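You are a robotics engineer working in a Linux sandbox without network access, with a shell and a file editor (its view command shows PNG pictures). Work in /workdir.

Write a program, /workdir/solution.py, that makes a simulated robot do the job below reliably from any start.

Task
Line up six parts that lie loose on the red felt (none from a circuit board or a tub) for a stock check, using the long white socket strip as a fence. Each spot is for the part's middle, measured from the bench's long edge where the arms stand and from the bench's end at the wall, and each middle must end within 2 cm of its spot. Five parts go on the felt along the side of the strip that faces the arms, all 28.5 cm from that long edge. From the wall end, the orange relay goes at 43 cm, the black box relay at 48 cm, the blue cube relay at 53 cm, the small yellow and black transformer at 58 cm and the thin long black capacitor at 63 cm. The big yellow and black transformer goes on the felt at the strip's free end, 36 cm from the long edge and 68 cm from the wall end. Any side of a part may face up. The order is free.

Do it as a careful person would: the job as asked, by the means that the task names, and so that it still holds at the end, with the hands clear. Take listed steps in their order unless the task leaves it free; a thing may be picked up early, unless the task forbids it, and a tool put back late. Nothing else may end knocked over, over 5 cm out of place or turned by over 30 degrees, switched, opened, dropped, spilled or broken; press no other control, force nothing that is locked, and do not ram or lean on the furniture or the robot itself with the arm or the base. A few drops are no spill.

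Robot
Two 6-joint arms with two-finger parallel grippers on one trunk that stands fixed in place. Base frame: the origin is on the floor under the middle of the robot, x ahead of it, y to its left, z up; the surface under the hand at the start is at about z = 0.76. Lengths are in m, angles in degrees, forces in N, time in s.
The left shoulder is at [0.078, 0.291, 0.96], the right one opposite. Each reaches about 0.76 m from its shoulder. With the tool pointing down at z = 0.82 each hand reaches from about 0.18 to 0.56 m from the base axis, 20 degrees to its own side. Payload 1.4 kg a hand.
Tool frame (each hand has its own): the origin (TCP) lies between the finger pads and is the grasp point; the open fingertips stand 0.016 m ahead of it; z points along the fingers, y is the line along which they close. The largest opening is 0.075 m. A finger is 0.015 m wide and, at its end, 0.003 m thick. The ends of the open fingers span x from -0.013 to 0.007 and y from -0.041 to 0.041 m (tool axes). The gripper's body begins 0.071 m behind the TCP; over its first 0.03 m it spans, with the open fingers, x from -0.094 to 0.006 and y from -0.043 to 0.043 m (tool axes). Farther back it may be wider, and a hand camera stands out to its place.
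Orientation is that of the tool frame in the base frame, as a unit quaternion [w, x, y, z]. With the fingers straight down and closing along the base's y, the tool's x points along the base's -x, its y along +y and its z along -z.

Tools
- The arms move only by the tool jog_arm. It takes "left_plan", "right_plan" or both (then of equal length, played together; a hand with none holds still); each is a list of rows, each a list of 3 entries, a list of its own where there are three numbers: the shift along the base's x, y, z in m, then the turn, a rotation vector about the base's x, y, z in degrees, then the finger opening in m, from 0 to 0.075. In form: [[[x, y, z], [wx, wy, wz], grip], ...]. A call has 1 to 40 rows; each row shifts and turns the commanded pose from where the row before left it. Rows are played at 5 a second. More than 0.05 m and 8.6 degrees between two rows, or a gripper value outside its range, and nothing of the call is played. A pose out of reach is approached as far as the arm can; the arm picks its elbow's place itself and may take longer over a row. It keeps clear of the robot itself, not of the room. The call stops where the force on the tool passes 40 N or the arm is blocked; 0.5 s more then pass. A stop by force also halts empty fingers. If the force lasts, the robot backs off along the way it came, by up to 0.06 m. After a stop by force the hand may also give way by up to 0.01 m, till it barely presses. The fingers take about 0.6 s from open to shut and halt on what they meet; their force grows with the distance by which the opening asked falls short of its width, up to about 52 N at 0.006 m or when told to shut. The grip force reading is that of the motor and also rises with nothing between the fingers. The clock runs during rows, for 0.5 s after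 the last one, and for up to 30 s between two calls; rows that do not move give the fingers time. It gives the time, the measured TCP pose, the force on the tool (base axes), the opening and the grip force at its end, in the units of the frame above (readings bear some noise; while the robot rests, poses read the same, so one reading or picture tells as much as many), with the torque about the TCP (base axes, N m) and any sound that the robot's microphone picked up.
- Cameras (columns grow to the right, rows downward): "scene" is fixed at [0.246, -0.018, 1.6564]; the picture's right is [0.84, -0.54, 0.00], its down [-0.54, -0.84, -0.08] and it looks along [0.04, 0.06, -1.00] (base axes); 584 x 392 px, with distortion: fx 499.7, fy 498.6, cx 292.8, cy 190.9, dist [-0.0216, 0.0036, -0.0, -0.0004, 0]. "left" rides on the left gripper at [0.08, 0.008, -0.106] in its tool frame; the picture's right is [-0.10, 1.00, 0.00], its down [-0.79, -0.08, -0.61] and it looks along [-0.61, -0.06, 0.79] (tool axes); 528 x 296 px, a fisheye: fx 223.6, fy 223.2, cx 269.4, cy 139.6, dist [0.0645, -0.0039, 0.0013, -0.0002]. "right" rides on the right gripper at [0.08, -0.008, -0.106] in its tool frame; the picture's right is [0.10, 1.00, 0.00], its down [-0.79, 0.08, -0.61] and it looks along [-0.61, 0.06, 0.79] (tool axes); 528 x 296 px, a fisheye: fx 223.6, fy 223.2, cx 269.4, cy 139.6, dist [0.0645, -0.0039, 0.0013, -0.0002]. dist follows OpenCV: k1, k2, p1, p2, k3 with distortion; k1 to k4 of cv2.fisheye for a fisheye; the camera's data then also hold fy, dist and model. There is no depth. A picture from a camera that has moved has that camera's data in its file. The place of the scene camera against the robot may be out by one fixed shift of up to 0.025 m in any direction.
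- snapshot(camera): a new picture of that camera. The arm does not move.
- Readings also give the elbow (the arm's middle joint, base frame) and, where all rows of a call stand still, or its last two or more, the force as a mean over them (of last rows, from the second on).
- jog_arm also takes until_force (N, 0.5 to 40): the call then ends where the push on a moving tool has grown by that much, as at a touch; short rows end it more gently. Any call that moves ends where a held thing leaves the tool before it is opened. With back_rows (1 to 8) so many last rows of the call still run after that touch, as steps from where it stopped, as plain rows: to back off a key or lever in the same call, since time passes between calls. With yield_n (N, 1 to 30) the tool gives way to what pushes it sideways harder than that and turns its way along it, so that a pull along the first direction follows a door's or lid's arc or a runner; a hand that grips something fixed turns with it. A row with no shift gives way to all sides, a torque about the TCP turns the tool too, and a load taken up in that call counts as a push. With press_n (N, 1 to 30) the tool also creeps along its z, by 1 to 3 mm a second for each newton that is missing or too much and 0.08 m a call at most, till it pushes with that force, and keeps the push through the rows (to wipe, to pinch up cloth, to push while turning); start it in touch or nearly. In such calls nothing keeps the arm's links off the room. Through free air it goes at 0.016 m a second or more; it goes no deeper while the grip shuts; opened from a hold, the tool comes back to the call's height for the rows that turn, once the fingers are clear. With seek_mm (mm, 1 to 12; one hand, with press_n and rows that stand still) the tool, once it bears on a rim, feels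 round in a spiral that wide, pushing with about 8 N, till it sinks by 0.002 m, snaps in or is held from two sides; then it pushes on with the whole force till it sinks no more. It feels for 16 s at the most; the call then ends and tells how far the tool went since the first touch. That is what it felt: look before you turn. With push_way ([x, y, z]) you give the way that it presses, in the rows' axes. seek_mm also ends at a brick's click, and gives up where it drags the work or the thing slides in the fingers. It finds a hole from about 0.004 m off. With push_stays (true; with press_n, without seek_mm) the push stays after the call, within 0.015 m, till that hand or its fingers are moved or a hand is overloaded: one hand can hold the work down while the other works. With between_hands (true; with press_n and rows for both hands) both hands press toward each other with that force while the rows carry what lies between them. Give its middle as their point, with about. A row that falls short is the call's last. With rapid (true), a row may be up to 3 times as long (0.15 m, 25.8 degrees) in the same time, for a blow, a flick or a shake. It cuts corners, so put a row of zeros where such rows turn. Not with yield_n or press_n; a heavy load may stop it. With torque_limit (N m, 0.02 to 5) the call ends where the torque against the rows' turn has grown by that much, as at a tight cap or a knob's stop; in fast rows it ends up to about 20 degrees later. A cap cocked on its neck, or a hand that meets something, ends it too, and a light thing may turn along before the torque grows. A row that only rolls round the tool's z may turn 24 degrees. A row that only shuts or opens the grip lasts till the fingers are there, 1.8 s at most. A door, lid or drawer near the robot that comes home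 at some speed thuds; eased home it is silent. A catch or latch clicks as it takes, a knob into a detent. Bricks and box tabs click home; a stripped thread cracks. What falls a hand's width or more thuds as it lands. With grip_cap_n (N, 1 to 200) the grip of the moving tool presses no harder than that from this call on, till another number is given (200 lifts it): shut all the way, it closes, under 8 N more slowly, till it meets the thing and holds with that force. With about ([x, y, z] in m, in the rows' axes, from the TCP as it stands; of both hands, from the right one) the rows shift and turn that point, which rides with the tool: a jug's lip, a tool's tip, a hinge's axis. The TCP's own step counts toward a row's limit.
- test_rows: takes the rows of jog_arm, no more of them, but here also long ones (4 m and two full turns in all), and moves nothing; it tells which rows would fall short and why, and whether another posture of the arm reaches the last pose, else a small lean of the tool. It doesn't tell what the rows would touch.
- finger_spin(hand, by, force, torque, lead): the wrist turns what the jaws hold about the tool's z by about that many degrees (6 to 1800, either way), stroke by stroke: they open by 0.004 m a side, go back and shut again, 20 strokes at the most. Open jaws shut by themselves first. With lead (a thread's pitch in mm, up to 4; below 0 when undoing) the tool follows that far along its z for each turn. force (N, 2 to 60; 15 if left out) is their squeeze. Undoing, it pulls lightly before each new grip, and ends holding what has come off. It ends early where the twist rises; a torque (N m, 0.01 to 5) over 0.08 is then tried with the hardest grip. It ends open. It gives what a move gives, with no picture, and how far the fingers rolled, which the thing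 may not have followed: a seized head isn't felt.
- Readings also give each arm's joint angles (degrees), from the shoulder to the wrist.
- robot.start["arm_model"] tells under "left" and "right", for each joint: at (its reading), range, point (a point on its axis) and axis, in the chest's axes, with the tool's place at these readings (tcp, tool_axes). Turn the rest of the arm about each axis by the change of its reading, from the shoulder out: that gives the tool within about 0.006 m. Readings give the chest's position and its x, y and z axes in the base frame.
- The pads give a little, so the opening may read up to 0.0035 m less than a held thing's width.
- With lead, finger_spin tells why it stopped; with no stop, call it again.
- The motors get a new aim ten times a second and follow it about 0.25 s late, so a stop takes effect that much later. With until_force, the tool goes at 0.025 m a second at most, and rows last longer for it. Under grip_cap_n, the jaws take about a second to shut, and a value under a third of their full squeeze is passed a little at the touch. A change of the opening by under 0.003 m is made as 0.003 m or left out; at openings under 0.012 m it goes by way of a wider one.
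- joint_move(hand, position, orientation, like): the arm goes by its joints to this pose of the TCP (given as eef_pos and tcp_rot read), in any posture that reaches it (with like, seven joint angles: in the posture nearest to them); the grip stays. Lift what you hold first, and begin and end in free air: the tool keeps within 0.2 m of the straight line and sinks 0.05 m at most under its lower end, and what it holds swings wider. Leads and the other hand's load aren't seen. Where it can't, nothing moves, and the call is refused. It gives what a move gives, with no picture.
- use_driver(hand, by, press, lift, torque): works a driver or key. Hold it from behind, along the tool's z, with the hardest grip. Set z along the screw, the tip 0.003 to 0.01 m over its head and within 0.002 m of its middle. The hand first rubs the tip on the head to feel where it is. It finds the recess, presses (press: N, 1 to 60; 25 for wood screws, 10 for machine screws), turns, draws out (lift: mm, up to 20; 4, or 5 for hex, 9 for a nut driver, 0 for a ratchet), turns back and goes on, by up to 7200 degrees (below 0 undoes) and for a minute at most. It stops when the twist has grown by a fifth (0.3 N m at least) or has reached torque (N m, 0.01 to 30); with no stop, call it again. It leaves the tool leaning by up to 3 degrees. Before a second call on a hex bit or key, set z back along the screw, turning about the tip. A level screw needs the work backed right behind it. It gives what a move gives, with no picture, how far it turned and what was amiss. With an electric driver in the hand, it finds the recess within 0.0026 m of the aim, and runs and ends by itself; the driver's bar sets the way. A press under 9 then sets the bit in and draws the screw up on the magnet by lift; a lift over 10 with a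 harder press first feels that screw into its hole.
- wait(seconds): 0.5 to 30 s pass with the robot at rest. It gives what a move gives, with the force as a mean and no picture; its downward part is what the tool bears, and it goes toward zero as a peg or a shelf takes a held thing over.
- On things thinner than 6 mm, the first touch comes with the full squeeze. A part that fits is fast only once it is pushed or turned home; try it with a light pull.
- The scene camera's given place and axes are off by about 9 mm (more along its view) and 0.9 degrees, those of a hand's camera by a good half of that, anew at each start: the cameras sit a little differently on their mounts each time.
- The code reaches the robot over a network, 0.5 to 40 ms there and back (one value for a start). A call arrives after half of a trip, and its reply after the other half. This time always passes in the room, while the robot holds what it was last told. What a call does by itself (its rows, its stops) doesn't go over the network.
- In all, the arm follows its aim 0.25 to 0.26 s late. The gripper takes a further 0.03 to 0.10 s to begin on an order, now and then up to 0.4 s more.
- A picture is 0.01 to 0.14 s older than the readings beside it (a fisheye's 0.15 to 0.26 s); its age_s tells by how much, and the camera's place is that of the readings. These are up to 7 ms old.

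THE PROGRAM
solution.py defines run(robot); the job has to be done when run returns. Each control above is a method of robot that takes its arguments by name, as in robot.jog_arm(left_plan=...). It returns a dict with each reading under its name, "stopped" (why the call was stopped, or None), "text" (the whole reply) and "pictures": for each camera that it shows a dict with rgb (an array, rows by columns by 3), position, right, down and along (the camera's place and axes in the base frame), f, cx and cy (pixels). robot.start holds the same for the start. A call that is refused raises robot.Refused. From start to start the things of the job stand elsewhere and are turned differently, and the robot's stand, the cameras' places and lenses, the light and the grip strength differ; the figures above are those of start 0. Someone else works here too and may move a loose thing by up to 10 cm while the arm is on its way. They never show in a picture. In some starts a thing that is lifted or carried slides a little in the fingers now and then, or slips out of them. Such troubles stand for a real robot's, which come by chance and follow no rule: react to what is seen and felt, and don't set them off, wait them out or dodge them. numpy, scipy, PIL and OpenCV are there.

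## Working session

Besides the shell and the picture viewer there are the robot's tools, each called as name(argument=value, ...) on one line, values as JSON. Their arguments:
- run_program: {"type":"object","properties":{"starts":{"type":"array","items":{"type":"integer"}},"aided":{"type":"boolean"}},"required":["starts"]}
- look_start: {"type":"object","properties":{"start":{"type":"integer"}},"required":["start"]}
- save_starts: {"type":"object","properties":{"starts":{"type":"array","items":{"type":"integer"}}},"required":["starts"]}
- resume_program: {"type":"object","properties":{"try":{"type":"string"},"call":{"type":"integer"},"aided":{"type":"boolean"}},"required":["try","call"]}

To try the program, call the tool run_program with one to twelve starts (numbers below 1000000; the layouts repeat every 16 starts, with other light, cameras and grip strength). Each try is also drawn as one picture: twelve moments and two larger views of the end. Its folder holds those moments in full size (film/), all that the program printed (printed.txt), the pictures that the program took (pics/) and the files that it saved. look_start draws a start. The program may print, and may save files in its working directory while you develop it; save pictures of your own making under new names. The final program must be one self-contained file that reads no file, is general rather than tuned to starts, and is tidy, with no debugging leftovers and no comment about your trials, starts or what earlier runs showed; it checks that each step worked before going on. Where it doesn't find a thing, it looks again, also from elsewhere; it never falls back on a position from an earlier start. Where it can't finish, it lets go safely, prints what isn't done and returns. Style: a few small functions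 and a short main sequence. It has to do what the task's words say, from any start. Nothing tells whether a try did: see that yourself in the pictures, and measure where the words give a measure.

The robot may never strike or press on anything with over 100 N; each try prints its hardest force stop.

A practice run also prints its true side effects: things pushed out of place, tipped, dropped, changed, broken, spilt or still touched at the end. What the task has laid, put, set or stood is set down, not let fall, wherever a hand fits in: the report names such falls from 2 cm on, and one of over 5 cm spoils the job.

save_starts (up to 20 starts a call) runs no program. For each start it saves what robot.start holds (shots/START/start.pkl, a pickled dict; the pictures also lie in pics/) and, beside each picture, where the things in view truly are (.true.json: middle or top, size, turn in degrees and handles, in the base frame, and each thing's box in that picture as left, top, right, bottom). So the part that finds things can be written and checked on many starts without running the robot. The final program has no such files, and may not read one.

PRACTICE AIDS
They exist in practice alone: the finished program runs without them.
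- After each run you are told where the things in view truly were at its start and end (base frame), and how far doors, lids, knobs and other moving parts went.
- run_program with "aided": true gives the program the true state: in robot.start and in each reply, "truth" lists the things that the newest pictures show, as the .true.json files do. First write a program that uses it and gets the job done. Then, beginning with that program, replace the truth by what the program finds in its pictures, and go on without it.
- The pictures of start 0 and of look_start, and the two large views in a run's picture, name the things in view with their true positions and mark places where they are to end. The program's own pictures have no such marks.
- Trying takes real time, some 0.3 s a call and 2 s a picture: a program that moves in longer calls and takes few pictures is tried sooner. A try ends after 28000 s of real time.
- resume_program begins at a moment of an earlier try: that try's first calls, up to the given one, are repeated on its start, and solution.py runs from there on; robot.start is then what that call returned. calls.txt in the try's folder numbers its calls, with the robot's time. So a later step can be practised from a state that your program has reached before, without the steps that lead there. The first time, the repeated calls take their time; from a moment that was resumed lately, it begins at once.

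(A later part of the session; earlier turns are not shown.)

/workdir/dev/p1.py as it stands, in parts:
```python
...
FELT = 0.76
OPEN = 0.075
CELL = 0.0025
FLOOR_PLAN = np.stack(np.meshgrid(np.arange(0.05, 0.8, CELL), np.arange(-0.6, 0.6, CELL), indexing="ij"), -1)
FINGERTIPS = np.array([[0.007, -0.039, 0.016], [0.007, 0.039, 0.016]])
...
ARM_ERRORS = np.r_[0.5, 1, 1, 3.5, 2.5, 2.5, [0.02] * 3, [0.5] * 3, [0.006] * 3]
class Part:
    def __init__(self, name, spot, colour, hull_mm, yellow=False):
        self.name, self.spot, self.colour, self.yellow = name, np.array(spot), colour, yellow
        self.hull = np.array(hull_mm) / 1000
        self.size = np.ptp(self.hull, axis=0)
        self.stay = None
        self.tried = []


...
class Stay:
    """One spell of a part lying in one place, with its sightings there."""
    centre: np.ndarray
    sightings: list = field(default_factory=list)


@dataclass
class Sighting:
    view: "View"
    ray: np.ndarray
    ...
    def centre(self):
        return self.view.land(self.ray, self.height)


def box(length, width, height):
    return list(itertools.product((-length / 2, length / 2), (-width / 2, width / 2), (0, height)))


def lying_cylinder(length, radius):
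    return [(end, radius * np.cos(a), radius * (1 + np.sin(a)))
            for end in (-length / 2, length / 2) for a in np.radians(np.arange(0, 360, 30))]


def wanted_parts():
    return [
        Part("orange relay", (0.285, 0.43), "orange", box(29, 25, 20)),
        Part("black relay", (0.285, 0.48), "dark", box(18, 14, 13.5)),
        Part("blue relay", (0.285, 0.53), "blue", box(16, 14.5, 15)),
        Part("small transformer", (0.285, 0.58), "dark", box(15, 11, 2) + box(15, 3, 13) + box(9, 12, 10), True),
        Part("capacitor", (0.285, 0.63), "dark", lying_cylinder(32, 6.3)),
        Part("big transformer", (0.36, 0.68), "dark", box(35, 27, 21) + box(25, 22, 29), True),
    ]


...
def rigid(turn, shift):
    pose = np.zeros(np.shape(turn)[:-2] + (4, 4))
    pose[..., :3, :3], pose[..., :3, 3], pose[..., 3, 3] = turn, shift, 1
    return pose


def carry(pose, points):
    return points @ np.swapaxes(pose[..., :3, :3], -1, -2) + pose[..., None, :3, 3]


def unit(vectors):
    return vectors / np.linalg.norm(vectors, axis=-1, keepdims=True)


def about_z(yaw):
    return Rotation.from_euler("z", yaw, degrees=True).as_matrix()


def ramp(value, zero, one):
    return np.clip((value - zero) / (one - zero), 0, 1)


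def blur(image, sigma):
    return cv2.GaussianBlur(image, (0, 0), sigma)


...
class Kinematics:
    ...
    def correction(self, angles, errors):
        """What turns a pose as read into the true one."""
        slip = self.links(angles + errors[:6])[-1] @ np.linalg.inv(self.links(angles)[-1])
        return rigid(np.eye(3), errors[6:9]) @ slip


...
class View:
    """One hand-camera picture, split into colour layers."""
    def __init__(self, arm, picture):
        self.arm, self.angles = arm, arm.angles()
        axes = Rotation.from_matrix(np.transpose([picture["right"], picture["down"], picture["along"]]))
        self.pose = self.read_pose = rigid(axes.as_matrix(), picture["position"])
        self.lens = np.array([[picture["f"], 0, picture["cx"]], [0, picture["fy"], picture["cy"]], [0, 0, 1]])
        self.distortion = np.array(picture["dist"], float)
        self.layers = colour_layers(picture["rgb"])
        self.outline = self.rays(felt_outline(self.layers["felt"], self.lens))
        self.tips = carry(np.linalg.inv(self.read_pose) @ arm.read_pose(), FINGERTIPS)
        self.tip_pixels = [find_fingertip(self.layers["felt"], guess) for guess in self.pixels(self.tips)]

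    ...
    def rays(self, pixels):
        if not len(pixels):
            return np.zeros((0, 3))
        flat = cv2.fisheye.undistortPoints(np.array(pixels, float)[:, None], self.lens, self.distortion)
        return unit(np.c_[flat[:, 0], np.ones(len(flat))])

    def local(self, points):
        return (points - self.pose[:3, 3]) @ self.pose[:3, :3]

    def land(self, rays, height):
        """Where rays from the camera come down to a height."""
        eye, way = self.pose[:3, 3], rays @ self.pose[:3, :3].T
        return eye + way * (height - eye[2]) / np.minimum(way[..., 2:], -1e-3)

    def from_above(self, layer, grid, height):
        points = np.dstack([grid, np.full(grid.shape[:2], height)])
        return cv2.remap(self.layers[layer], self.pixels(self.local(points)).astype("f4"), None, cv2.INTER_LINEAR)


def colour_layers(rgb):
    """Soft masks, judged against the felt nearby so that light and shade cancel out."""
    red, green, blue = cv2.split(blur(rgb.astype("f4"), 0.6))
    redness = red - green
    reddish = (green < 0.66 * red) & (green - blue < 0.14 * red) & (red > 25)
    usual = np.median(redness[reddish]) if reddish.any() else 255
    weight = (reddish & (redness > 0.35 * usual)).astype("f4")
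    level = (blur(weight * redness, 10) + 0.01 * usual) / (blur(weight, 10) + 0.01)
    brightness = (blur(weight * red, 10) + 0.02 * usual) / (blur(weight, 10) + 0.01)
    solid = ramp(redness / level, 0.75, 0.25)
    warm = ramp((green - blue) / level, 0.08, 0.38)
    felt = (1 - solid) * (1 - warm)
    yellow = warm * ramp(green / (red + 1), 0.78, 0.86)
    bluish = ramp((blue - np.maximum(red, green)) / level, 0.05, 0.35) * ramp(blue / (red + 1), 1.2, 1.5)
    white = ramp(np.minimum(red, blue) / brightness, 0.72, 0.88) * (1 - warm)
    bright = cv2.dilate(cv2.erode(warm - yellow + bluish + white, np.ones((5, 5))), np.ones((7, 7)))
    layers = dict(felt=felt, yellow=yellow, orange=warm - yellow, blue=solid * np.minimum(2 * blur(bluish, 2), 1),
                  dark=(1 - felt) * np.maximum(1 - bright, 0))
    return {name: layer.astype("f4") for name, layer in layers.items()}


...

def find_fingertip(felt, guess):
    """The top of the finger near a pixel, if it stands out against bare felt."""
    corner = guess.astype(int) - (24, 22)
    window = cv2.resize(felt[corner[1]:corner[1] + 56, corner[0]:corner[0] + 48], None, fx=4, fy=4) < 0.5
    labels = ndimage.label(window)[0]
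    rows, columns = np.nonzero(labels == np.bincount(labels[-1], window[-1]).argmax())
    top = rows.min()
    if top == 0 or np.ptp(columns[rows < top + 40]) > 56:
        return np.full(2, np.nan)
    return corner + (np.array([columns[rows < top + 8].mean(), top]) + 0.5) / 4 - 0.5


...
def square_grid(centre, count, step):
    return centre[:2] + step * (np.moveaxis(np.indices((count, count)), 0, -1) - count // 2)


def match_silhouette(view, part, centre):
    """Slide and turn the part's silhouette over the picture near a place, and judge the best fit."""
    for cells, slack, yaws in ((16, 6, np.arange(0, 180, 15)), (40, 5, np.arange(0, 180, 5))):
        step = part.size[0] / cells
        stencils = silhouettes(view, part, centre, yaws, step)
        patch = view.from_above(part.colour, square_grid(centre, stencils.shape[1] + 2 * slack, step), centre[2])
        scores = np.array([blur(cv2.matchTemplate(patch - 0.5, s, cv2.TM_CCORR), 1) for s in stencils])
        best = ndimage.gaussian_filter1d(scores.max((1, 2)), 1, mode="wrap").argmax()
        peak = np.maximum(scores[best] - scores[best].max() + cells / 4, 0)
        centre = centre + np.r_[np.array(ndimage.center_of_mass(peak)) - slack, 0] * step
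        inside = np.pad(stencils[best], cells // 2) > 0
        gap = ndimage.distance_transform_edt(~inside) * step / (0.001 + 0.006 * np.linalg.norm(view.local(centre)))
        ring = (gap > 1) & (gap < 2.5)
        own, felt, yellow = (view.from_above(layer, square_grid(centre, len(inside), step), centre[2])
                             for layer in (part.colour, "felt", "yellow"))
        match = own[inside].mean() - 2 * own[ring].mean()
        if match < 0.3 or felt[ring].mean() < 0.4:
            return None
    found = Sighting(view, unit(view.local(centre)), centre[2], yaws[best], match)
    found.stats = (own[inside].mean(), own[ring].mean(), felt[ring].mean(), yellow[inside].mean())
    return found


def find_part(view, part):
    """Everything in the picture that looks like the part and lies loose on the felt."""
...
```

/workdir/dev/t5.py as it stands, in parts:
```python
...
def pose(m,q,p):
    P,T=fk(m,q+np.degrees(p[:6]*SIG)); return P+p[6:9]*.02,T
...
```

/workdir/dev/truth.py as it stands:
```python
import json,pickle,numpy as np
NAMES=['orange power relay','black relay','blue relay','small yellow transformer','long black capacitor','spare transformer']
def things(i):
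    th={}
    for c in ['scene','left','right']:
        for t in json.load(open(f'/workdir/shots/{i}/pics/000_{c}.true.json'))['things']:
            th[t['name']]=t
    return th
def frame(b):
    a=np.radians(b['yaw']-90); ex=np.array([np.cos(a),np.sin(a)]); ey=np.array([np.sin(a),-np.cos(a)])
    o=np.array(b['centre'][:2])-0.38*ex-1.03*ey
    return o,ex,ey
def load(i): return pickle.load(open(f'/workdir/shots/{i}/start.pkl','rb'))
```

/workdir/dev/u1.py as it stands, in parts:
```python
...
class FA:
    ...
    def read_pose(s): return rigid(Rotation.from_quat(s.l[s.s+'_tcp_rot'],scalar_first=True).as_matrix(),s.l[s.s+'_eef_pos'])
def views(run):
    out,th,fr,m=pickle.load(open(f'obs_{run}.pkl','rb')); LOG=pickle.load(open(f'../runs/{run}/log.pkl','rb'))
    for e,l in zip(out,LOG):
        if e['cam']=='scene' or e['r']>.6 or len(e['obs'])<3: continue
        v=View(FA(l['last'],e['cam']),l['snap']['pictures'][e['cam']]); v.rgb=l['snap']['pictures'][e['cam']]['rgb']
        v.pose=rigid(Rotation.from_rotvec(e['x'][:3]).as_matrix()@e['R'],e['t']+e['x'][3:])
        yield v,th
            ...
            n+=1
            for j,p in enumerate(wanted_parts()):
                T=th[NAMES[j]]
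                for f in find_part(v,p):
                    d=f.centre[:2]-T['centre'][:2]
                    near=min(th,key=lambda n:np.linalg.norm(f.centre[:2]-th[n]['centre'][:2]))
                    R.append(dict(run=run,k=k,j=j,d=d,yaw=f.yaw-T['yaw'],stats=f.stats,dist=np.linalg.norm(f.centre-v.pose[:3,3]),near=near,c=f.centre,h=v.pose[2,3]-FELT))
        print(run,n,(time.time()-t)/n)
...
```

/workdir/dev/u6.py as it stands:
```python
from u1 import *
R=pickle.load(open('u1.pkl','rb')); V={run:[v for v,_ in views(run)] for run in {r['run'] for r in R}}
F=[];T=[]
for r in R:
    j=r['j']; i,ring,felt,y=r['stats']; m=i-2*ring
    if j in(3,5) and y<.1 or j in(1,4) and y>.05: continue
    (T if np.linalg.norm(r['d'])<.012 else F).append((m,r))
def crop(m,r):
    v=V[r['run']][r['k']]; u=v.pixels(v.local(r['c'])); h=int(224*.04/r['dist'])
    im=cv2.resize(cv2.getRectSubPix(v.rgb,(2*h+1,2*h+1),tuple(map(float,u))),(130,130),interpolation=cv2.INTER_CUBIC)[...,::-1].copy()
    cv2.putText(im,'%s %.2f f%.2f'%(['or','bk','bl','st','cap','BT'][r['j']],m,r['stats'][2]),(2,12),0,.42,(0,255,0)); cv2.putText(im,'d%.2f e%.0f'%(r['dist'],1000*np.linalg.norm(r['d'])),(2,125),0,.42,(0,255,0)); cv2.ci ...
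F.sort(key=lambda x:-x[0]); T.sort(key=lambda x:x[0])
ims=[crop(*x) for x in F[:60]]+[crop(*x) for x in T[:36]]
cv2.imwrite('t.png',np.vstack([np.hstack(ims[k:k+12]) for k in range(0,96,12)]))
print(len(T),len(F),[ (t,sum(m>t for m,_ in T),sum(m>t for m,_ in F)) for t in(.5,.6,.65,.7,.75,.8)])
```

View /workdir/dev/t.png

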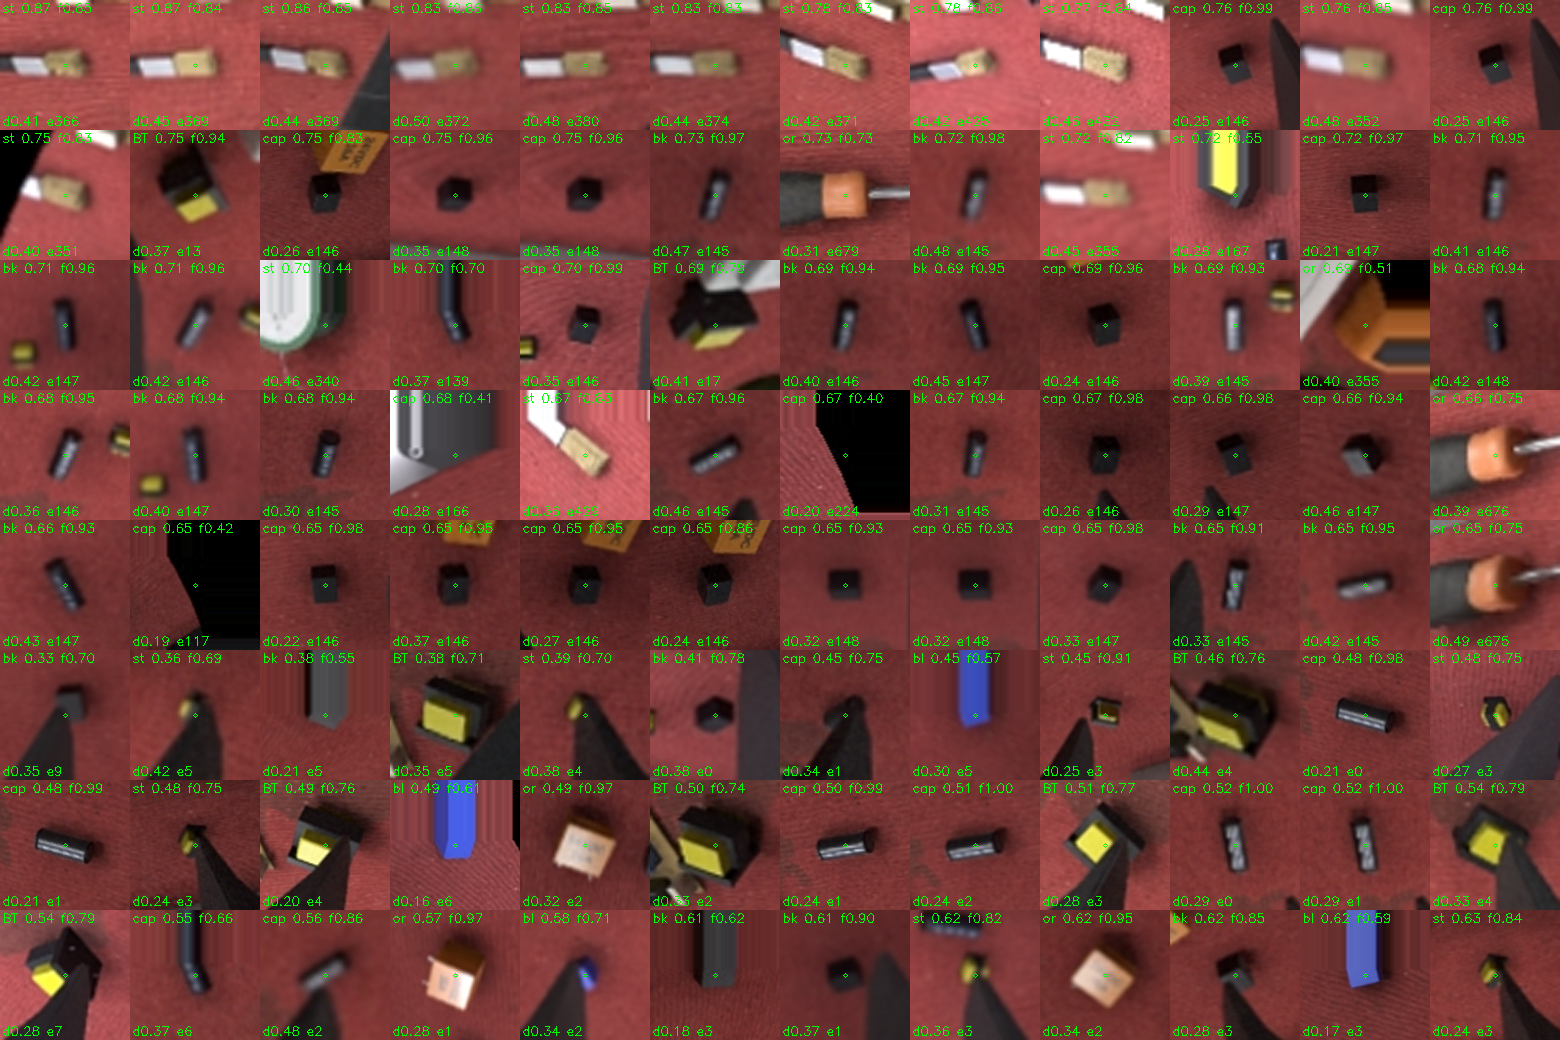

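```bash
cd /workdir/dev; python - <<'E'
s=open('p1.py').read()
a=s.index("def colour_layers"); b=s.index("def find_fingertip")
s=s[:a]+'''def colour_layers(rgb, lit):
    """Soft masks, judged against the felt nearby so that light and shade cancel out."""
    red, green, blue = cv2.split(blur(rgb.astype("f4"), 0.6) + 1)
    redness = red - green
    reddish = (green < 0.66 * red) & (green - blue < 0.14 * red) & (red > 25)
    usual = np.median(redness[reddish]) if reddish.any() else 255
    weight = (reddish & (redness > 0.35 * usual)).astype("f4")
    level = (blur(weight * redness, 10) + 0.01 * usual) / (blur(weight, 10) + 0.01)
    solid = ramp(redness / level, 0.75, 0.25)
    warm = ramp((green - blue) / level, 0.08, 0.38)
    felt = (1 - solid) * (1 - warm)
    yellow = warm * ramp(green / red, 0.78, 0.86) * ramp(blue / green, 0.8, 0.65)
    bluish = ramp((blue - np.maximum(red, green)) / level, 0.05, 0.35) * ramp(blue / red, 1.2, 1.5)
    white = large_areas((np.minimum(red, blue) > 1.35 * level) & (felt + warm < 0.5), 1500)
    not_dark = cv2.dilate(cv2.erode(warm - yellow + bluish + white, np.ones((5, 5))), np.ones((7, 7)))
    layers = dict(felt=felt, yellow=yellow, orange=warm - yellow, blue=solid * np.minimum(2 * blur(bluish, 2), 1),
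                  dark=(1 - felt) * np.maximum(1 - not_dark, 0), lit=1)
    return {name: np.float32(layer * lit) for name, layer in layers.items()}


def large_areas(mask, least):
    _, labels, stats, _ = cv2.connectedComponentsWithStats(mask.astype("u1"))
    return mask & (stats[labels, cv2.CC_STAT_AREA] >= least)


def felt_outline(layers):
    """Pixels on the felt's outer border, without those where the picture ends."""
    fine = large_areas(cv2.resize(layers["felt"], None, fx=4, fy=4) > 0.5, 16000).astype("u1")
    borders = cv2.findContours(fine, cv2.RETR_EXTERNAL, cv2.CHAIN_APPROX_NONE)[0]
    pixels = (np.concatenate([np.zeros((0, 2))] + [border[::40, 0] for border in borders]) + 0.5) / 4 - 0.5
    inner = ndimage.binary_erosion(layers["lit"], iterations=4)
    return pixels[inner[pixels[:, 1].astype(int), pixels[:, 0].astype(int)]]


'''+s[b:]
s=s.replace('''        self.layers = colour_layers(picture["rgb"])
        self.outline = self.rays(felt_outline(self.layers["felt"], self.lens))
''','''        rows, columns = np.indices(picture["rgb"].shape[:2])
        lit = np.hypot(columns - picture["cx"], rows - picture["cy"]) < 1.15 * picture["f"]
        self.layers = colour_layers(picture["rgb"], lit)
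        self.outline = self.rays(felt_outline(self.layers))
''')
a=s.index("        own, felt, yellow = (view.from_above(layer, square_grid")
s=s[:a]+'''        own, felt, yellow, lit = (view.from_above(layer, square_grid(centre, len(inside), step), centre[2])
                                  for layer in (part.colour, "felt", "yellow", "lit"))
        match = own[inside].mean() - 2 * own[ring].mean() - 0.5 * (1 - felt[ring].mean())
        if match < 0.3 or not part.yellow[0] <= yellow[inside].mean() <= part.yellow[1]:
            return None
    if lit[gap < 0.7].min() < 0.5:
        return None
    found = Sighting(view, unit(view.local(centre)), centre[2], yaws[best], match)
    found.stats = (own[inside].mean(), own[ring].mean(), felt[ring].mean(), yellow[inside].mean())
    return found


def look_alikes(view, part):
    """Everything in the picture that looks like the part and has felt around it."""
    height, sigma = FELT + part.size[2] / 2, 0.35 * part.size[1] / CELL
    own, felt = (view.from_above(layer, FLOOR_PLAN, height) for layer in (part.colour, "felt"))
    blob = blur(own, sigma) * blur(felt, 4 * sigma)
    peaks = (blob == cv2.dilate(blob, np.ones((7, 7)))) & (blob > 0.25)
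    guesses = [np.r_[place, height] for place in FLOOR_PLAN[peaks]]
    found = (match_silhouette(view, part, guess) for guess in guesses if np.linalg.norm(view.local(guess)) < 0.5)
    return [sighting for sighting in found if sighting and sighting.match > 0.55]


def find_parts(view, parts):
    """Each part's sightings, best first. A thing counts only as the part that it fits best."""
    found = sorted(((s, part) for part in parts for s in look_alikes(view, part)), key=lambda pair: -pair[0].match)
    sightings = {part: [] for part in parts}
    for k, (sighting, part) in enumerate(found):
        if all(np.linalg.norm(sighting.centre - better.centre) > 0.012 for better, _ in found[:k]):
            sightings[part].append(sighting)
    return sightings
'''
s=s.replace("hull_mm, yellow=False)","hull_mm, yellow)").replace('box(29, 25, 20))','box(29, 25, 20), (0, 0.4))').replace('box(18, 14, 13.5))','box(18, 14, 13.5), NO_YELLOW)').replace('box(16, 14.5, 15))','box(16, 14.5, 15), NO_YELLOW)').replace('lying_cylinder(32, 6.3))','lying_cylinder(32, 6.3), NO_YELLOW)').replace(', True),',', SOME_YELLOW),')
s=s.replace("OPEN = 0.075\n","OPEN = 0.075\nNO_YELLOW, SOME_YELLOW = (0, 0.05), (0.07, 0.72)\n")
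open('p1.py','w').write(s)
s=open('u1.py').read()
s=s.replace("for j,p in enumerate(wanted_parts()):","for j,(p,fs) in enumerate(find_parts(v,wanted_parts()).items()):").replace("for f in find_part(v,p):","for f in fs:").replace("stats=f.stats,","stats=f.stats,m=f.match,")
open('u1.py','w').write(s)
s=open('u6.py').read()
s=s.replace("m=i-2*ring","m=r['m']").replace("ims=[crop(*x) for x in F[:60]]+[crop(*x) for x in T[:36]]","ims=([crop(*x) for x in F[:36]]+[crop(*x) for x in T[:60]])[:60]").replace("range(0,96,12)","range(0,60,12)").replace("    if j in(3,5) and y<.1 or j in(1,4) and y>.05: continue\n","")
s+="\nfor j in range(6): print(j,np.percentile([r['stats'][3] for m,r in T if r['j']==j],[0,5,50,95,100]).round(2),np.percentile([m for m,r in T if r['j']==j],[5,25,50]).round(2),sum(r['j']==j for m,r in T))\n"
open('u6.py','w').write(s)
E
python u1.py; python u6.py
```

```text
003_start0 22 0.9302585991946134
005_start4 31 0.70936950560539
005_start5 35 0.8930984565189907
005_start12 39 0.8373029537689991
005_start7 20 0.6759184956550598
651 4 [(0.5, np.int64(651), np.int64(4)), (0.6, np.int64(644), np.int64(1)), (0.65, np.int64(641), np.int64(1)), (0.7, np.int64(632), np.int64(1)), (0.75, np.int64(618), np.int64(0)), (0.8, np.int64(583), np.int64(0))]
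0 [0. 0. 0. 0. 0.] [0.78 0.92 0.96] 116
1 [0. 0. 0. 0. 0.] [0.77 0.82 0.85] 119
2 [0. 0. 0. 0. 0.] [0.78 0.86 0.9 ] 119
3 [0.09 0.18 0.4  0.54 0.56] [0.74 0.87 0.91] 121
4 [0. 0. 0. 0. 0.] [0.78 0.83 0.86] 112
5 [0.16 0.22 0.4  0.55 0.56] [0.68 0.83 0.86] 64
```

View /workdir/dev/t.png

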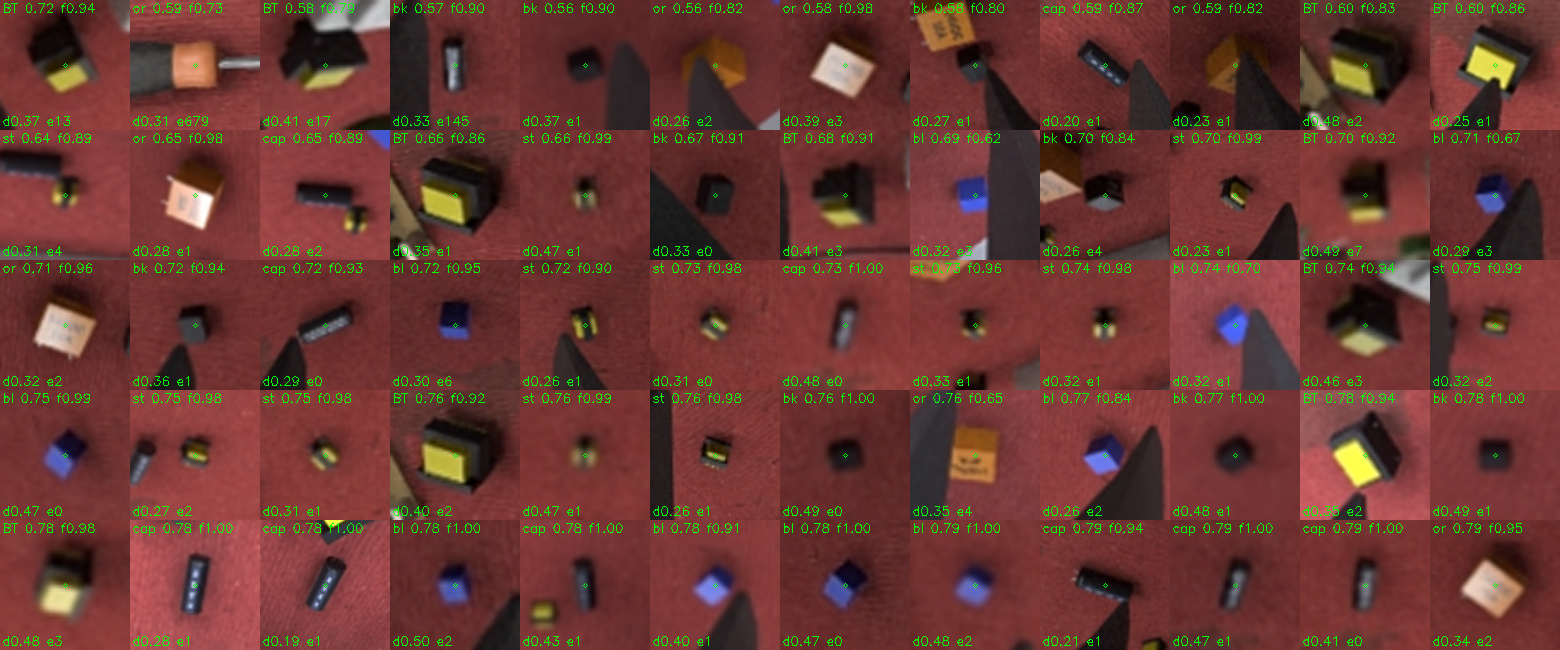

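```bash
cd /workdir/dev; cat > u7.py <<'E'
from u1 import *
import json
np.set_printoptions(precision=1,suppress=True,linewidth=190)
TP=[]; miss=[]; ims=[]; tot=0; fp=0
for i in range(32):
    st=load(i)
    for s in('left','right'):
        v=View(FA(st,s),st['pictures'][s]); TP.append((s,v,np.array(v.tip_pixels)))
        th={t['name']:t for t in json.load(open(f'../shots/{i}/pics/000_{s}.true.json'))['things']}
        F=find_parts(v,wanted_parts())
        for n,(p,fs) in zip(NAMES,F.items()):
            b=th[n].get('box') if n in th else None
            hit=False
            for f in fs:
                u=v.pixels(f.ray)
                if b and b[0]-3<u[0]<b[2]+3 and b[1]-3<u[1]<b[3]+3: hit=True
                else: fp+=1; ims.append(('FP %s %.2f'%(n[:5],f.match),st['pictures'][s]['rgb'],u))
            if b:
                tot+=1
                if not hit and b[1]>2 and np.linalg.norm(np.array(th[n]['centre'])-v.pose[:3,3])<.46: ims.append(('miss %s %d'%(n[:5],i),st['pictures'][s]['rgb'],((b[0]+b[2])/2,(b[1]+b[3])/2)))
print(tot,fp,len(ims))
out=[]
for t,im,u in ims[:72]:
    c=cv2.resize(cv2.getRectSubPix(im,(53,53),tuple(map(float,u))),(130,130),interpolation=cv2.INTER_CUBIC)[...,::-1].copy(); cv2.putText(c,t,(2,12),0,.42,(0,255,0)); out.append(c)
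out+=[out[0]*0]*(-len(out)%12)
cv2.imwrite('t.png',np.vstack([np.hstack(out[k:k+12]) for k in range(0,len(out),12)]))
D=[]
for s,v,tp in TP:
    if np.isfinite(tp).all():
        S=least_squares(lambda d:(v.pixels(v.tips+d)-tp).ravel(),np.zeros(3)); T=v.read_pose[:3,:3]; 
        D.append(np.r_[s=='left',S.x*1000,(np.diag([-1,1,-1])@T@S.x)*1000,np.abs(S.fun).max()])
D=np.array(D); print(len(D))
for k in(0,1): E=D[D[:,0]==k]; print(len(E),E.mean(0),E.std(0))
print(D.mean(0),np.median(D,0),D.std(0))
E
python u7.py
```

```text
372 2 16
33
13 [ 0.  -3.1  1.  -1.1 -0.5 -3.  -1.5  0.9] [0.  4.7 3.4 8.1 4.5 4.6 7.6 1.8]
20 [ 1.   0.2  2.7 -0.4 -1.9  0.  -2.   1.2] [0.  3.4 3.6 8.3 5.5 3.4 7.1 2.7]
[ 0.6 -1.1  2.  -0.7 -1.3 -1.2 -1.8  1.1] [ 1.  -1.   2.4 -0.3 -1.9 -1.2 -2.9  0.3] [0.5 4.2 3.6 8.2 5.2 4.2 7.3 2.4]
```

View /workdir/dev/t.png

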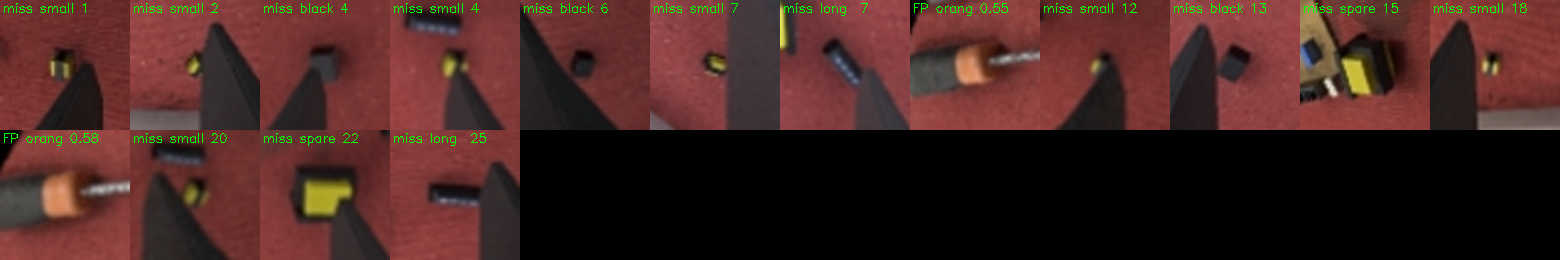

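```bash
cd /workdir/dev; sed -i 's/(blob == cv2.dilate(blob, np.ones((7, 7))))/(blob == cv2.dilate(blob, None))/' p1.py
python - <<'E'
s=open('p1.py').read()
s=s.replace('''    centre: np.ndarray
    sightings: list = field(default_factory=list)
''','''    centre: np.ndarray
    sightings: list = field(default_factory=list)

    @property
    def yaw(self):
        return min(self.sightings, key=lambda s: s.distance / s.match).yaw if self.sightings else 0
''')
s=s.replace('''        return self.view.land(self.ray, self.height)
''','''        return self.view.land(self.ray, self.height)

    @property
    def distance(self):
        return np.linalg.norm(self.view.local(self.centre))
''')
open('p1.py','w').write(s)
E
cat > p2.py <<'E'


# ---------------------------------------------------------------- what is known

class Bench:
    """The corner where the long edge meets the wall end, and the way across the bench."""

    def __init__(self, x, y, angle):
        self.values, self.corner = np.array([x, y, angle]), np.array([x, y])
        self.axes = about_z(angle)[:2, :2].T * [[1], [-1]]

    def measure(self, points):
        return (points[..., :2] - self.corner) @ self.axes

    def locate(self, spots):
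        return self.corner + spots @ self.axes


def outermost_line(offsets):
    """Where most outline points line up with next to none beyond them, and how many do."""
    lines = np.arange(-1, 1, 0.005)
    votes = (np.abs(offsets - lines[:, None]) < 0.012).sum(1) - (offsets < lines[:, None] - 0.04).sum(1)
    return lines[votes.argmax()], votes.max()


def soften(residuals):
    return 2 * np.arcsinh(np.ravel(residuals) / 2)


class World:
    def __init__(self, arms, parts):
        self.arms, self.parts = arms, parts
        self.views, self.stays, self.bench = [], [], None

    def doubt(self, arm):
        """How far off a thing seen with this arm's camera may still be."""
        return 0.012 + 0.13 * 0.75 ** sum(view.arm is arm for view in self.views)

    def add(self, view):
        view.pose = self.camera_poses([view], view.arm.errors)[0]
        for part, sightings in find_parts(view, self.parts).items():
            self.track(part, view, sightings)
        self.views.append(view)
        self.adjust()

    def track(self, part, view, sightings):
        doubt = self.doubt(view.arm)
        near = [s for s in sightings if part.stay and np.linalg.norm(s.centre - part.stay.centre) < doubt]
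        if near:
            part.stay.sightings.append(near[0])
        elif sightings and sightings[0].match > 0.7:
            self.note(part, Stay(sightings[0].centre, sightings[:1]))
        elif part.stay and view.from_above("felt", square_grid(part.stay.centre, 15, doubt / 7), FELT).min() > 0.5:
            part.stay = None

    def note(self, part, stay):
        part.stay = stay
        self.stays.append(stay)

    def outline(self, view):
        """The felt's outline near enough to measure by: its rays and where they land."""
        points = view.land(view.outline, FELT)
        near = np.linalg.norm(view.local(points), axis=1) < 0.8
        return view.outline[near], points[near]

    def find_bench(self):
        points = np.concatenate([self.outline(view)[1] for view in self.views])
        trials = []
        for angle in range(-70, 71):
            turned = Bench(0, 0, angle)
            corner, votes = zip(*map(outermost_line, turned.measure(points).T))
            trials.append((sum(votes), min(votes), *turned.locate(np.array(corner)), angle))
        _, weaker, *values = max(trials)
        self.bench = Bench(*values) if weaker >= 10 else None
        self.adjust()

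    def edge_rays(self):
        """Outline rays that end on the long edge (0) or the wall end (1), with their view and edge."""
        found = [np.zeros((0, 5))]
        for k, view in enumerate(self.views if self.bench else []):
            rays, points = self.outline(view)
            offsets, eye = self.bench.measure(points), self.bench.measure(view.pose[:3, 3])
            for edge in np.nonzero(eye > 0.005)[0]:
                on = (np.abs(offsets[:, edge]) < self.doubt(view.arm)) & (offsets[:, 1 - edge] > 0.03)
                found.append(np.c_[rays[on], np.tile((k, edge), (on.sum(), 1))])
        found = np.concatenate(found)
        return found[:, :3], found[:, 3].astype(int), found[:, 4].astype(int)

    @staticmethod
    def mount(errors):
        return rigid(Rotation.from_rotvec(errors[9:12], degrees=True).as_matrix(), errors[12:])

    def camera_poses(self, views, errors):
        angles, poses = np.array([view.angles for view in views]), np.array([view.read_pose for view in views])
        return views[0].arm.correction(angles, errors) @ poses @ self.mount(errors)

    def tip_misfit(self, view, seen, errors):
        return np.nan_to_num(view.pixels(carry(np.linalg.inv(self.mount(errors)), view.tips)) - seen) / 0.5

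    def adjust(self):
        """Fit the arms' errors, the bench and the parts' places to all that has been seen."""
        stays = [stay for stay in self.stays if stay.sightings]
        sightings = [s for stay in stays for s in stay.sightings]
        of_stay = np.repeat(np.arange(len(stays)), [len(stay.sightings) for stay in stays])
        of_view = np.array([self.views.index(s.view) for s in sightings], int)
        seen = np.reshape([s.ray for s in sightings], (-1, 3))
        spread = np.array([np.hypot(0.003, 0.0008 / s.distance) for s in sightings])[:, None]
        heights = [stay.centre[2] for stay in stays]
        rays, ray_view, ray_edge = self.edge_rays()
        own = [[view for view in self.views if view.arm is arm] for arm in self.arms]
        tips = [np.ma.median(np.ma.masked_invalid([v.tip_pixels for v in views]), 0).filled(np.nan) if views else None
                for views in own]

        def unpack(values):
            errors = values[:30].reshape(2, 15) * ARM_ERRORS
            poses = np.zeros((len(self.views), 4, 4))
            for arm, views, error in zip(self.arms, own, errors):
                if views:
                    poses[[view.arm is arm for view in self.views]] = self.camera_poses(views, error)
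            return errors, poses, Bench(*values[30:33]), np.c_[values[33:].reshape(-1, 2), heights]

        def misfit(values):
            errors, poses, bench, centres = unpack(values)
            turns, eyes = poses[:, :3, :3], poses[:, :3, 3]
            parts = (unit(centres[of_stay] - eyes[of_view]) - np.einsum("nij,nj->ni", turns[of_view], seen)) / spread
            along = np.c_[bench.axes[::-1], [0, 0]][ray_edge]
            planes = unit(np.cross(np.r_[bench.corner, FELT] - eyes[ray_view], along))
            edges = np.einsum("ni,nij,nj->n", planes, turns[ray_view], rays) / 0.006
            fingers = [self.tip_misfit(views[0], *rest) for views, *rest in zip(own, tips, errors) if views]
            return np.r_[values[:30], values[30:33] - start[30:33], soften(parts), soften(edges), soften(fingers)]

        start = np.r_[np.ravel([arm.errors / ARM_ERRORS for arm in self.arms]),
                      self.bench.values if self.bench else np.zeros(3), np.ravel([s.centre[:2] for s in stays])]
        errors, poses, bench, centres = unpack(least_squares(misfit, start, x_scale="jac", ftol=1e-4).x)
        for arm, error in zip(self.arms, errors):
            arm.errors = error
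        for view, pose in zip(self.views, poses):
            view.pose = pose
        for stay, centre in zip(stays, centres):
            stay.centre = centre
        self.bench = self.bench and bench
E
cat > u8.py <<'E'
exec(open('p1.py').read()+open('p2.py').read())
import pickle,time,sys
from truth import NAMES,things,frame,load
np.set_printoptions(precision=1,suppress=True,linewidth=190)
class A(Kinematics):
    def __init__(s,st,side):
        super().__init__(st['arm_model'][side],np.array(st['chest position'])); s.s=side; s.errors=np.zeros(15)
    def angles(s): return np.array(s.l[s.s+'_joint angles'])[s.joints]
    def read_pose(s): return rigid(Rotation.from_quat(s.l[s.s+'_tcp_rot'],scalar_first=True).as_matrix(),s.l[s.s+'_eef_pos'])
for run in sys.argv[1:]:
    i=int(run.split('start')[1]); st=load(i); th=things(i); o,ex,ey=frame(th['repair bench'])
    LOG=pickle.load(open(f'../runs/{run}/log.pkl','rb')); arms={s:A(st,s) for s in('left','right')}; W=World(list(arms.values()),wanted_parts())
    L=[e for e in LOG if e['cam']=='left']; Rr=[e for e in LOG if e['cam']=='right']
    seq=L[1:4]+Rr[1:4]+['b']+L[4::3]+Rr[4::3]+['b']+L[5::3]+Rr[5::3]
    for e in seq:
        t=time.time()
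        if e=='b': W.find_bench()
        else:
            a=arms[e['cam']]; a.l=e['last']; W.add(View(a,e['snap']['pictures'][e['cam']]))
        if W.bench and (e=='b' or e is seq[-1] or len(sys.argv)==2):
            err=[(W.bench.measure(p.stay.centre)-[(np.array(th[n]['centre'][:2])-o)@ex,(np.array(th[n]['centre'][:2])-o)@ey])*1000 if p.stay else np.full(2,np.nan) for p,n in zip(W.parts,NAMES)]
            print(run,len(W.views),'%.1fs'%(time.time()-t),W.bench.values*[100,100,1],np.ravel(err),len(W.stays))
    for a in W.arms: print('  ',a.errors*np.r_[[1]*6,[1000]*3,1,1,1,[1000]*3], np.isfinite([v.tip_pixels for v in W.views if v.arm is a]).mean().round(2) ,np.nanstd([v.tip_pixels for v in W.views if v.arm is a],0).ravel())
    pickle.dump([(v.arm.s,v.pose,v.angles) for v in W.views],open(f'poses_{run}.pkl','wb'))
E
python u8.py 005_start4;python u8.py 003_start0 005_start5 005_start12 005_start7
```

```text
005_start4 6 0.3s [25.8 61.7 -2.4] [ -3.1 -23.5  -7.3 -27.6  -3.1 -23.9  -2.3 -26.2  -2.6 -25.5   2.4 -30.7] 6
005_start4 7 0.6s [25.1 62.  -2.1] [ -2.7 -20.6  -7.8 -24.5  -2.9 -21.6  -2.9 -23.7  -3.  -23.5   0.7 -28.6] 6
005_start4 8 0.8s [24.5 63.1 -1.4] [  0.  -14.1  -3.  -17.7  -1.1 -13.9   0.2 -15.2  -0.3 -15.    4.8 -18. ] 6
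005_start4 9 0.6s [23.7 63.3 -0.9] [  0.3 -13.3  -2.9 -16.4  -1.  -13.7  -0.2 -14.4  -0.7 -14.5   3.2 -17.2] 6
005_start4 10 1.3s [23.  63.6 -0.2] [  0.6 -10.7  -3.  -14.2  -0.9 -11.2  -0.6 -12.2  -0.8 -12.3   2.5 -14.8] 6
005_start4 11 0.8s [22.9 63.9 -0.1] [  0.8  -8.2  -2.6 -11.6  -0.7  -8.7  -0.4  -9.7  -0.7  -9.6   2.6 -12.1] 6
005_start4 12 0.8s [23.  63.9 -0.2] [  1.   -8.4  -2.2 -11.5  -0.5  -8.6   0.   -9.5  -0.3  -9.5   3.3 -11.7] 6
005_start4 13 0.7s [23.  63.4 -0.1] [  1.2  -8.2  -1.7 -10.9  -0.4  -8.6   0.2  -8.9  -0.2  -9.1   3.  -10. ] 6
005_start4 14 0.8s [22.8 63.4  0.2] [  1.2  -8.9  -1.8 -11.2  -0.7  -9.5  -0.5  -9.7  -0.9  -9.8   0.4 -10.1] 6
005_start4 15 1.1s [22.9 63.4  0.2] [  1.1  -8.2  -1.7 -10.5  -0.7  -8.9  -0.4  -9.2  -0.7  -9.2   2.   -9.9] 6
005_start4 16 0.8s [22.7 63.2  0.5] [  1.2  -9.7  -1.  -11.9  -0.6  -9.8  -0.   -9.7  -0.6  -9.7   1.5  -8.9] 6
005_start4 17 1.3s [22.8 63.1  0.3] [  1.1  -8.9  -1.5 -10.9  -0.7  -9.5  -0.4  -9.4  -0.9  -9.5   1.3  -9.2] 6
005_start4 18 1.4s [22.7 63.2  0.2] [ 1.5 -7.9 -1.  -9.9 -0.3 -8.7  0.2 -8.5 -0.1 -8.6  1.8 -8.4] 6
005_start4 18 0.9s [22.8 63.2  0.2] [ 1.4 -7.6 -1.2 -9.7 -0.3 -8.4  0.2 -8.5 -0.1 -8.4  2.  -8.6] 6
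005_start4 19 0.8s [22.8 63.3  0.2] [ 1.3 -7.2 -1.  -9.3 -0.4 -7.9  0.2 -7.9 -0.  -8.   2.1 -8.1] 6
005_start4 20 0.7s [22.8 63.3  0.2] [ 1.3 -7.  -1.1 -9.2 -0.4 -7.8  0.1 -7.8 -0.1 -7.8  2.  -7.9] 6
005_start4 21 0.8s [22.7 63.4  0.3] [ 1.3 -6.7 -1.  -8.8 -0.4 -7.5  0.1 -7.5 -0.  -7.5  2.1 -7.6] 6
005_start4 22 1.5s [22.8 63.4  0.2] [ 1.  -6.6 -1.4 -8.8 -0.6 -7.5 -0.3 -7.6 -0.3 -7.7  1.6 -7.8] 6
005_start4 23 1.1s [23.1 63.6  0. ] [ 1.1 -5.3 -1.4 -7.5 -0.6 -6.1 -0.2 -6.3 -0.4 -6.3  1.7 -6.4] 6
005_start4 24 1.3s [23.1 63.6 -0.1] [ 1.2 -5.1 -1.1 -7.2 -0.5 -5.9  0.1 -6.  -0.1 -6.   2.  -6. ] 6
005_start4 25 0.9s [23.1 63.7  0. ] [ 1.5 -3.9 -0.7 -5.8 -0.3 -4.6  0.4 -4.6 -0.  -4.6  1.9 -4.1] 6
005_start4 26 0.6s [23.1 63.7  0. ] [ 1.6 -3.8 -0.5 -5.6 -0.2 -4.3  0.5 -4.3  0.  -4.4  2.1 -3.7] 6
005_start4 27 1.1s [23.1 63.7  0. ] [ 1.6 -3.4 -0.4 -5.2 -0.2 -3.9  0.6 -4.   0.1 -3.9  2.7 -3.2] 6
005_start4 28 0.9s [23.1 63.7  0. ] [ 1.5 -3.9 -0.6 -5.7 -0.3 -4.4  0.3 -4.5 -0.2 -4.6  2.1 -3.9] 6
005_start4 29 1.4s [23.  63.8 -0. ] [ -1.6  21.4 -14.2  30.1  -0.2  -3.3   0.6  -3.3   0.1  -3.3   2.6  -2.6] 8
005_start4 30 1.8s [23.  63.8 -0. ] [ 1.  -5.1  1.2 -3.8 -0.1 -2.9  0.8 -2.9  0.2 -2.9  2.8 -1.9] 10
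   [-0.  -0.1  0.5  6.9  2.2  0.6 20.7 -5.1 -4.4  0.2 -0.1 -0.2 -1.2 -3.3 -8.9] 0.7 [0.1 0.2 7.  9. ]
   [  0.1   0.3   0.6  -3.4   1.   -1.7 -20.7   5.1   7.3  -0.6   0.6   0.1  -1.8  -6.8   5.3] 0.37 [0.  0.1 0.6 3.5]
003_start0 6 0.5s [17.1 60.2  1.8] [-0.9  7.5  2.3  8.6 -0.2 11.6  2.  11.3 -0.4 11.7 -0.5 11.9] 6
003_start0 13 0.9s [17.4 58.5  0.3] [-2.  -8.3 -0.3 -4.2  0.2 -6.1 -0.9 -5.2 -1.1 -6.3 -1.2 -6.9] 6
003_start0 20 1.1s [18.  59.2 -0.5] [-3.6 -0.1 -0.7 -0.3  0.2 -0.5 -0.1 -1.2  0.2 -1.7  2.3 -2. ] 6
   [ -0.4  -0.1   0.5   0.1   0.4  -1.1  -9.9  -4.5   0.5  -0.7   0.8   0.2  -1.1 -10.4  -6. ] 0.86 [2.  5.  0.1 0.2]
   [-0.4 -1.   3.   3.2  0.3  3.5  9.9  4.5 -0.1  0.  -0.8  0.4  5.2 -0.6  2.8] 0.61 [0.1 0.1 0.  0.2]
005_start5 6 0.4s [19.  62.2 -0.6] [ 3.1  7.   4.2  8.5  0.4 13.7  5.5 12.   3.2 13.7 11.5 15.1] 6
005_start5 18 0.9s [17.7 58.9  0.2] [-0.4 -8.3 -1.  -6.3 -0.8 -5.6 -0.6 -5.8 -0.8 -5.6 -0.5 -4.6] 6
005_start5 30 1.7s [17.4 59.   0.3] [ 0.4 -7.4  0.  -5.3 -0.5 -4.4  0.4 -4.7 -0.2 -4.5 -0.3 -3.1] 6
   [ 0.3  0.1  1.  -0.6  1.7  3.  -9.4  3.1  5.5 -0.   0.   0.   4.9 -1.2  2.7] 0.43 [0.1 0.2 0.1 0. ]
   [  0.2   1.    0.5   3.7  -1.4   4.2   9.4  -3.1   4.1  -0.6  -0.4  -0.3  -3.6  -3.4 -15.1] 0.57 [15.8 12.1  0.1  0.2]
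005_start12 6 0.3s [20.2 56.4 -0.4] [ -3.3 -27.4  -4.4 -26.2  -2.2 -24.8  -4.5 -25.9  -4.  -25.9  -7.6 -26.6] 6
005_start12 18 0.8s [19.5 58.6  0.3] [-0.7 -8.7 -1.2 -7.2 -0.9 -6.5 -0.7 -6.4 -1.  -6.6 -0.9 -6. ] 6
005_start12 30 1.4s [19.4 58.5  0.3] [-0.4 -8.9 -0.6 -7.2 -1.  -6.5 -0.2 -6.3 -0.8 -6.9 -1.  -5.6] 6
   [-0.1  0.   1.2 -0.8 -0.9 -3.2 11.1  0.1  6.3 -0.1 -0.6 -0.5  4.7  4.5 -7.9] 0.5 [6.4 4.8 0.1 0.1]
   [  0.    1.5   0.3  -5.1  -0.4  -3.1 -11.1  -0.1  13.3   0.1   0.1   0.2   1.8   1.6   8.1] 0.67 [5.2 3.1 0.1 0.2]
005_start7 9 0.4s [ 74.4  28.4 -44.9] [ -1.8 -10.6  -0.5  -9.3  -0.5 -10.7  -0.3  -9.5  -0.2 -10.3   2.2  -8.9] 6
005_start7 15 0.9s [ 74.3  29.1 -44.4] [-1.3 -7.3  0.1 -5.2 -0.6 -6.2  0.7 -5.1  0.4 -5.1  2.4 -3.4] 6
   [0. 0. 0. 0. 0. 0. 0. 0. 0. 0. 0. 0. 0. 0. 0.] nan [nan]
   [-0.   0.   0.7  1.6 -2.5 -1.   0.  -0.   4.6 -0.4  0.3 -0.4  8.1 -1.9 -4.3] 0.77 [5.2 8.  0.1 0.1]/workdir/dev/u8.py:23: RuntimeWarning: Mean of empty slice.
  for a in W.arms: print('  ',a.errors*np.r_[[1]*6,[1000]*3,1,1,1,[1000]*3], np.isfinite([v.tip_pixels for v in W.views if v.arm is a]).mean().round(2) ,np.nanstd([v.tip_pixels for v in W.views if v.arm is a],0).ravel())
numpy/_core/_methods.py:144: RuntimeWarning: invalid value encountered in scalar divide
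  ret = ret.dtype.type(ret / rcount)
numpy/lib/_nanfunctions_impl.py:2015: RuntimeWarning: Degrees of freedom <= 0 for slice.
  var = nanvar(a, axis=axis, dtype=dtype, out=out, ddof=ddof,
```

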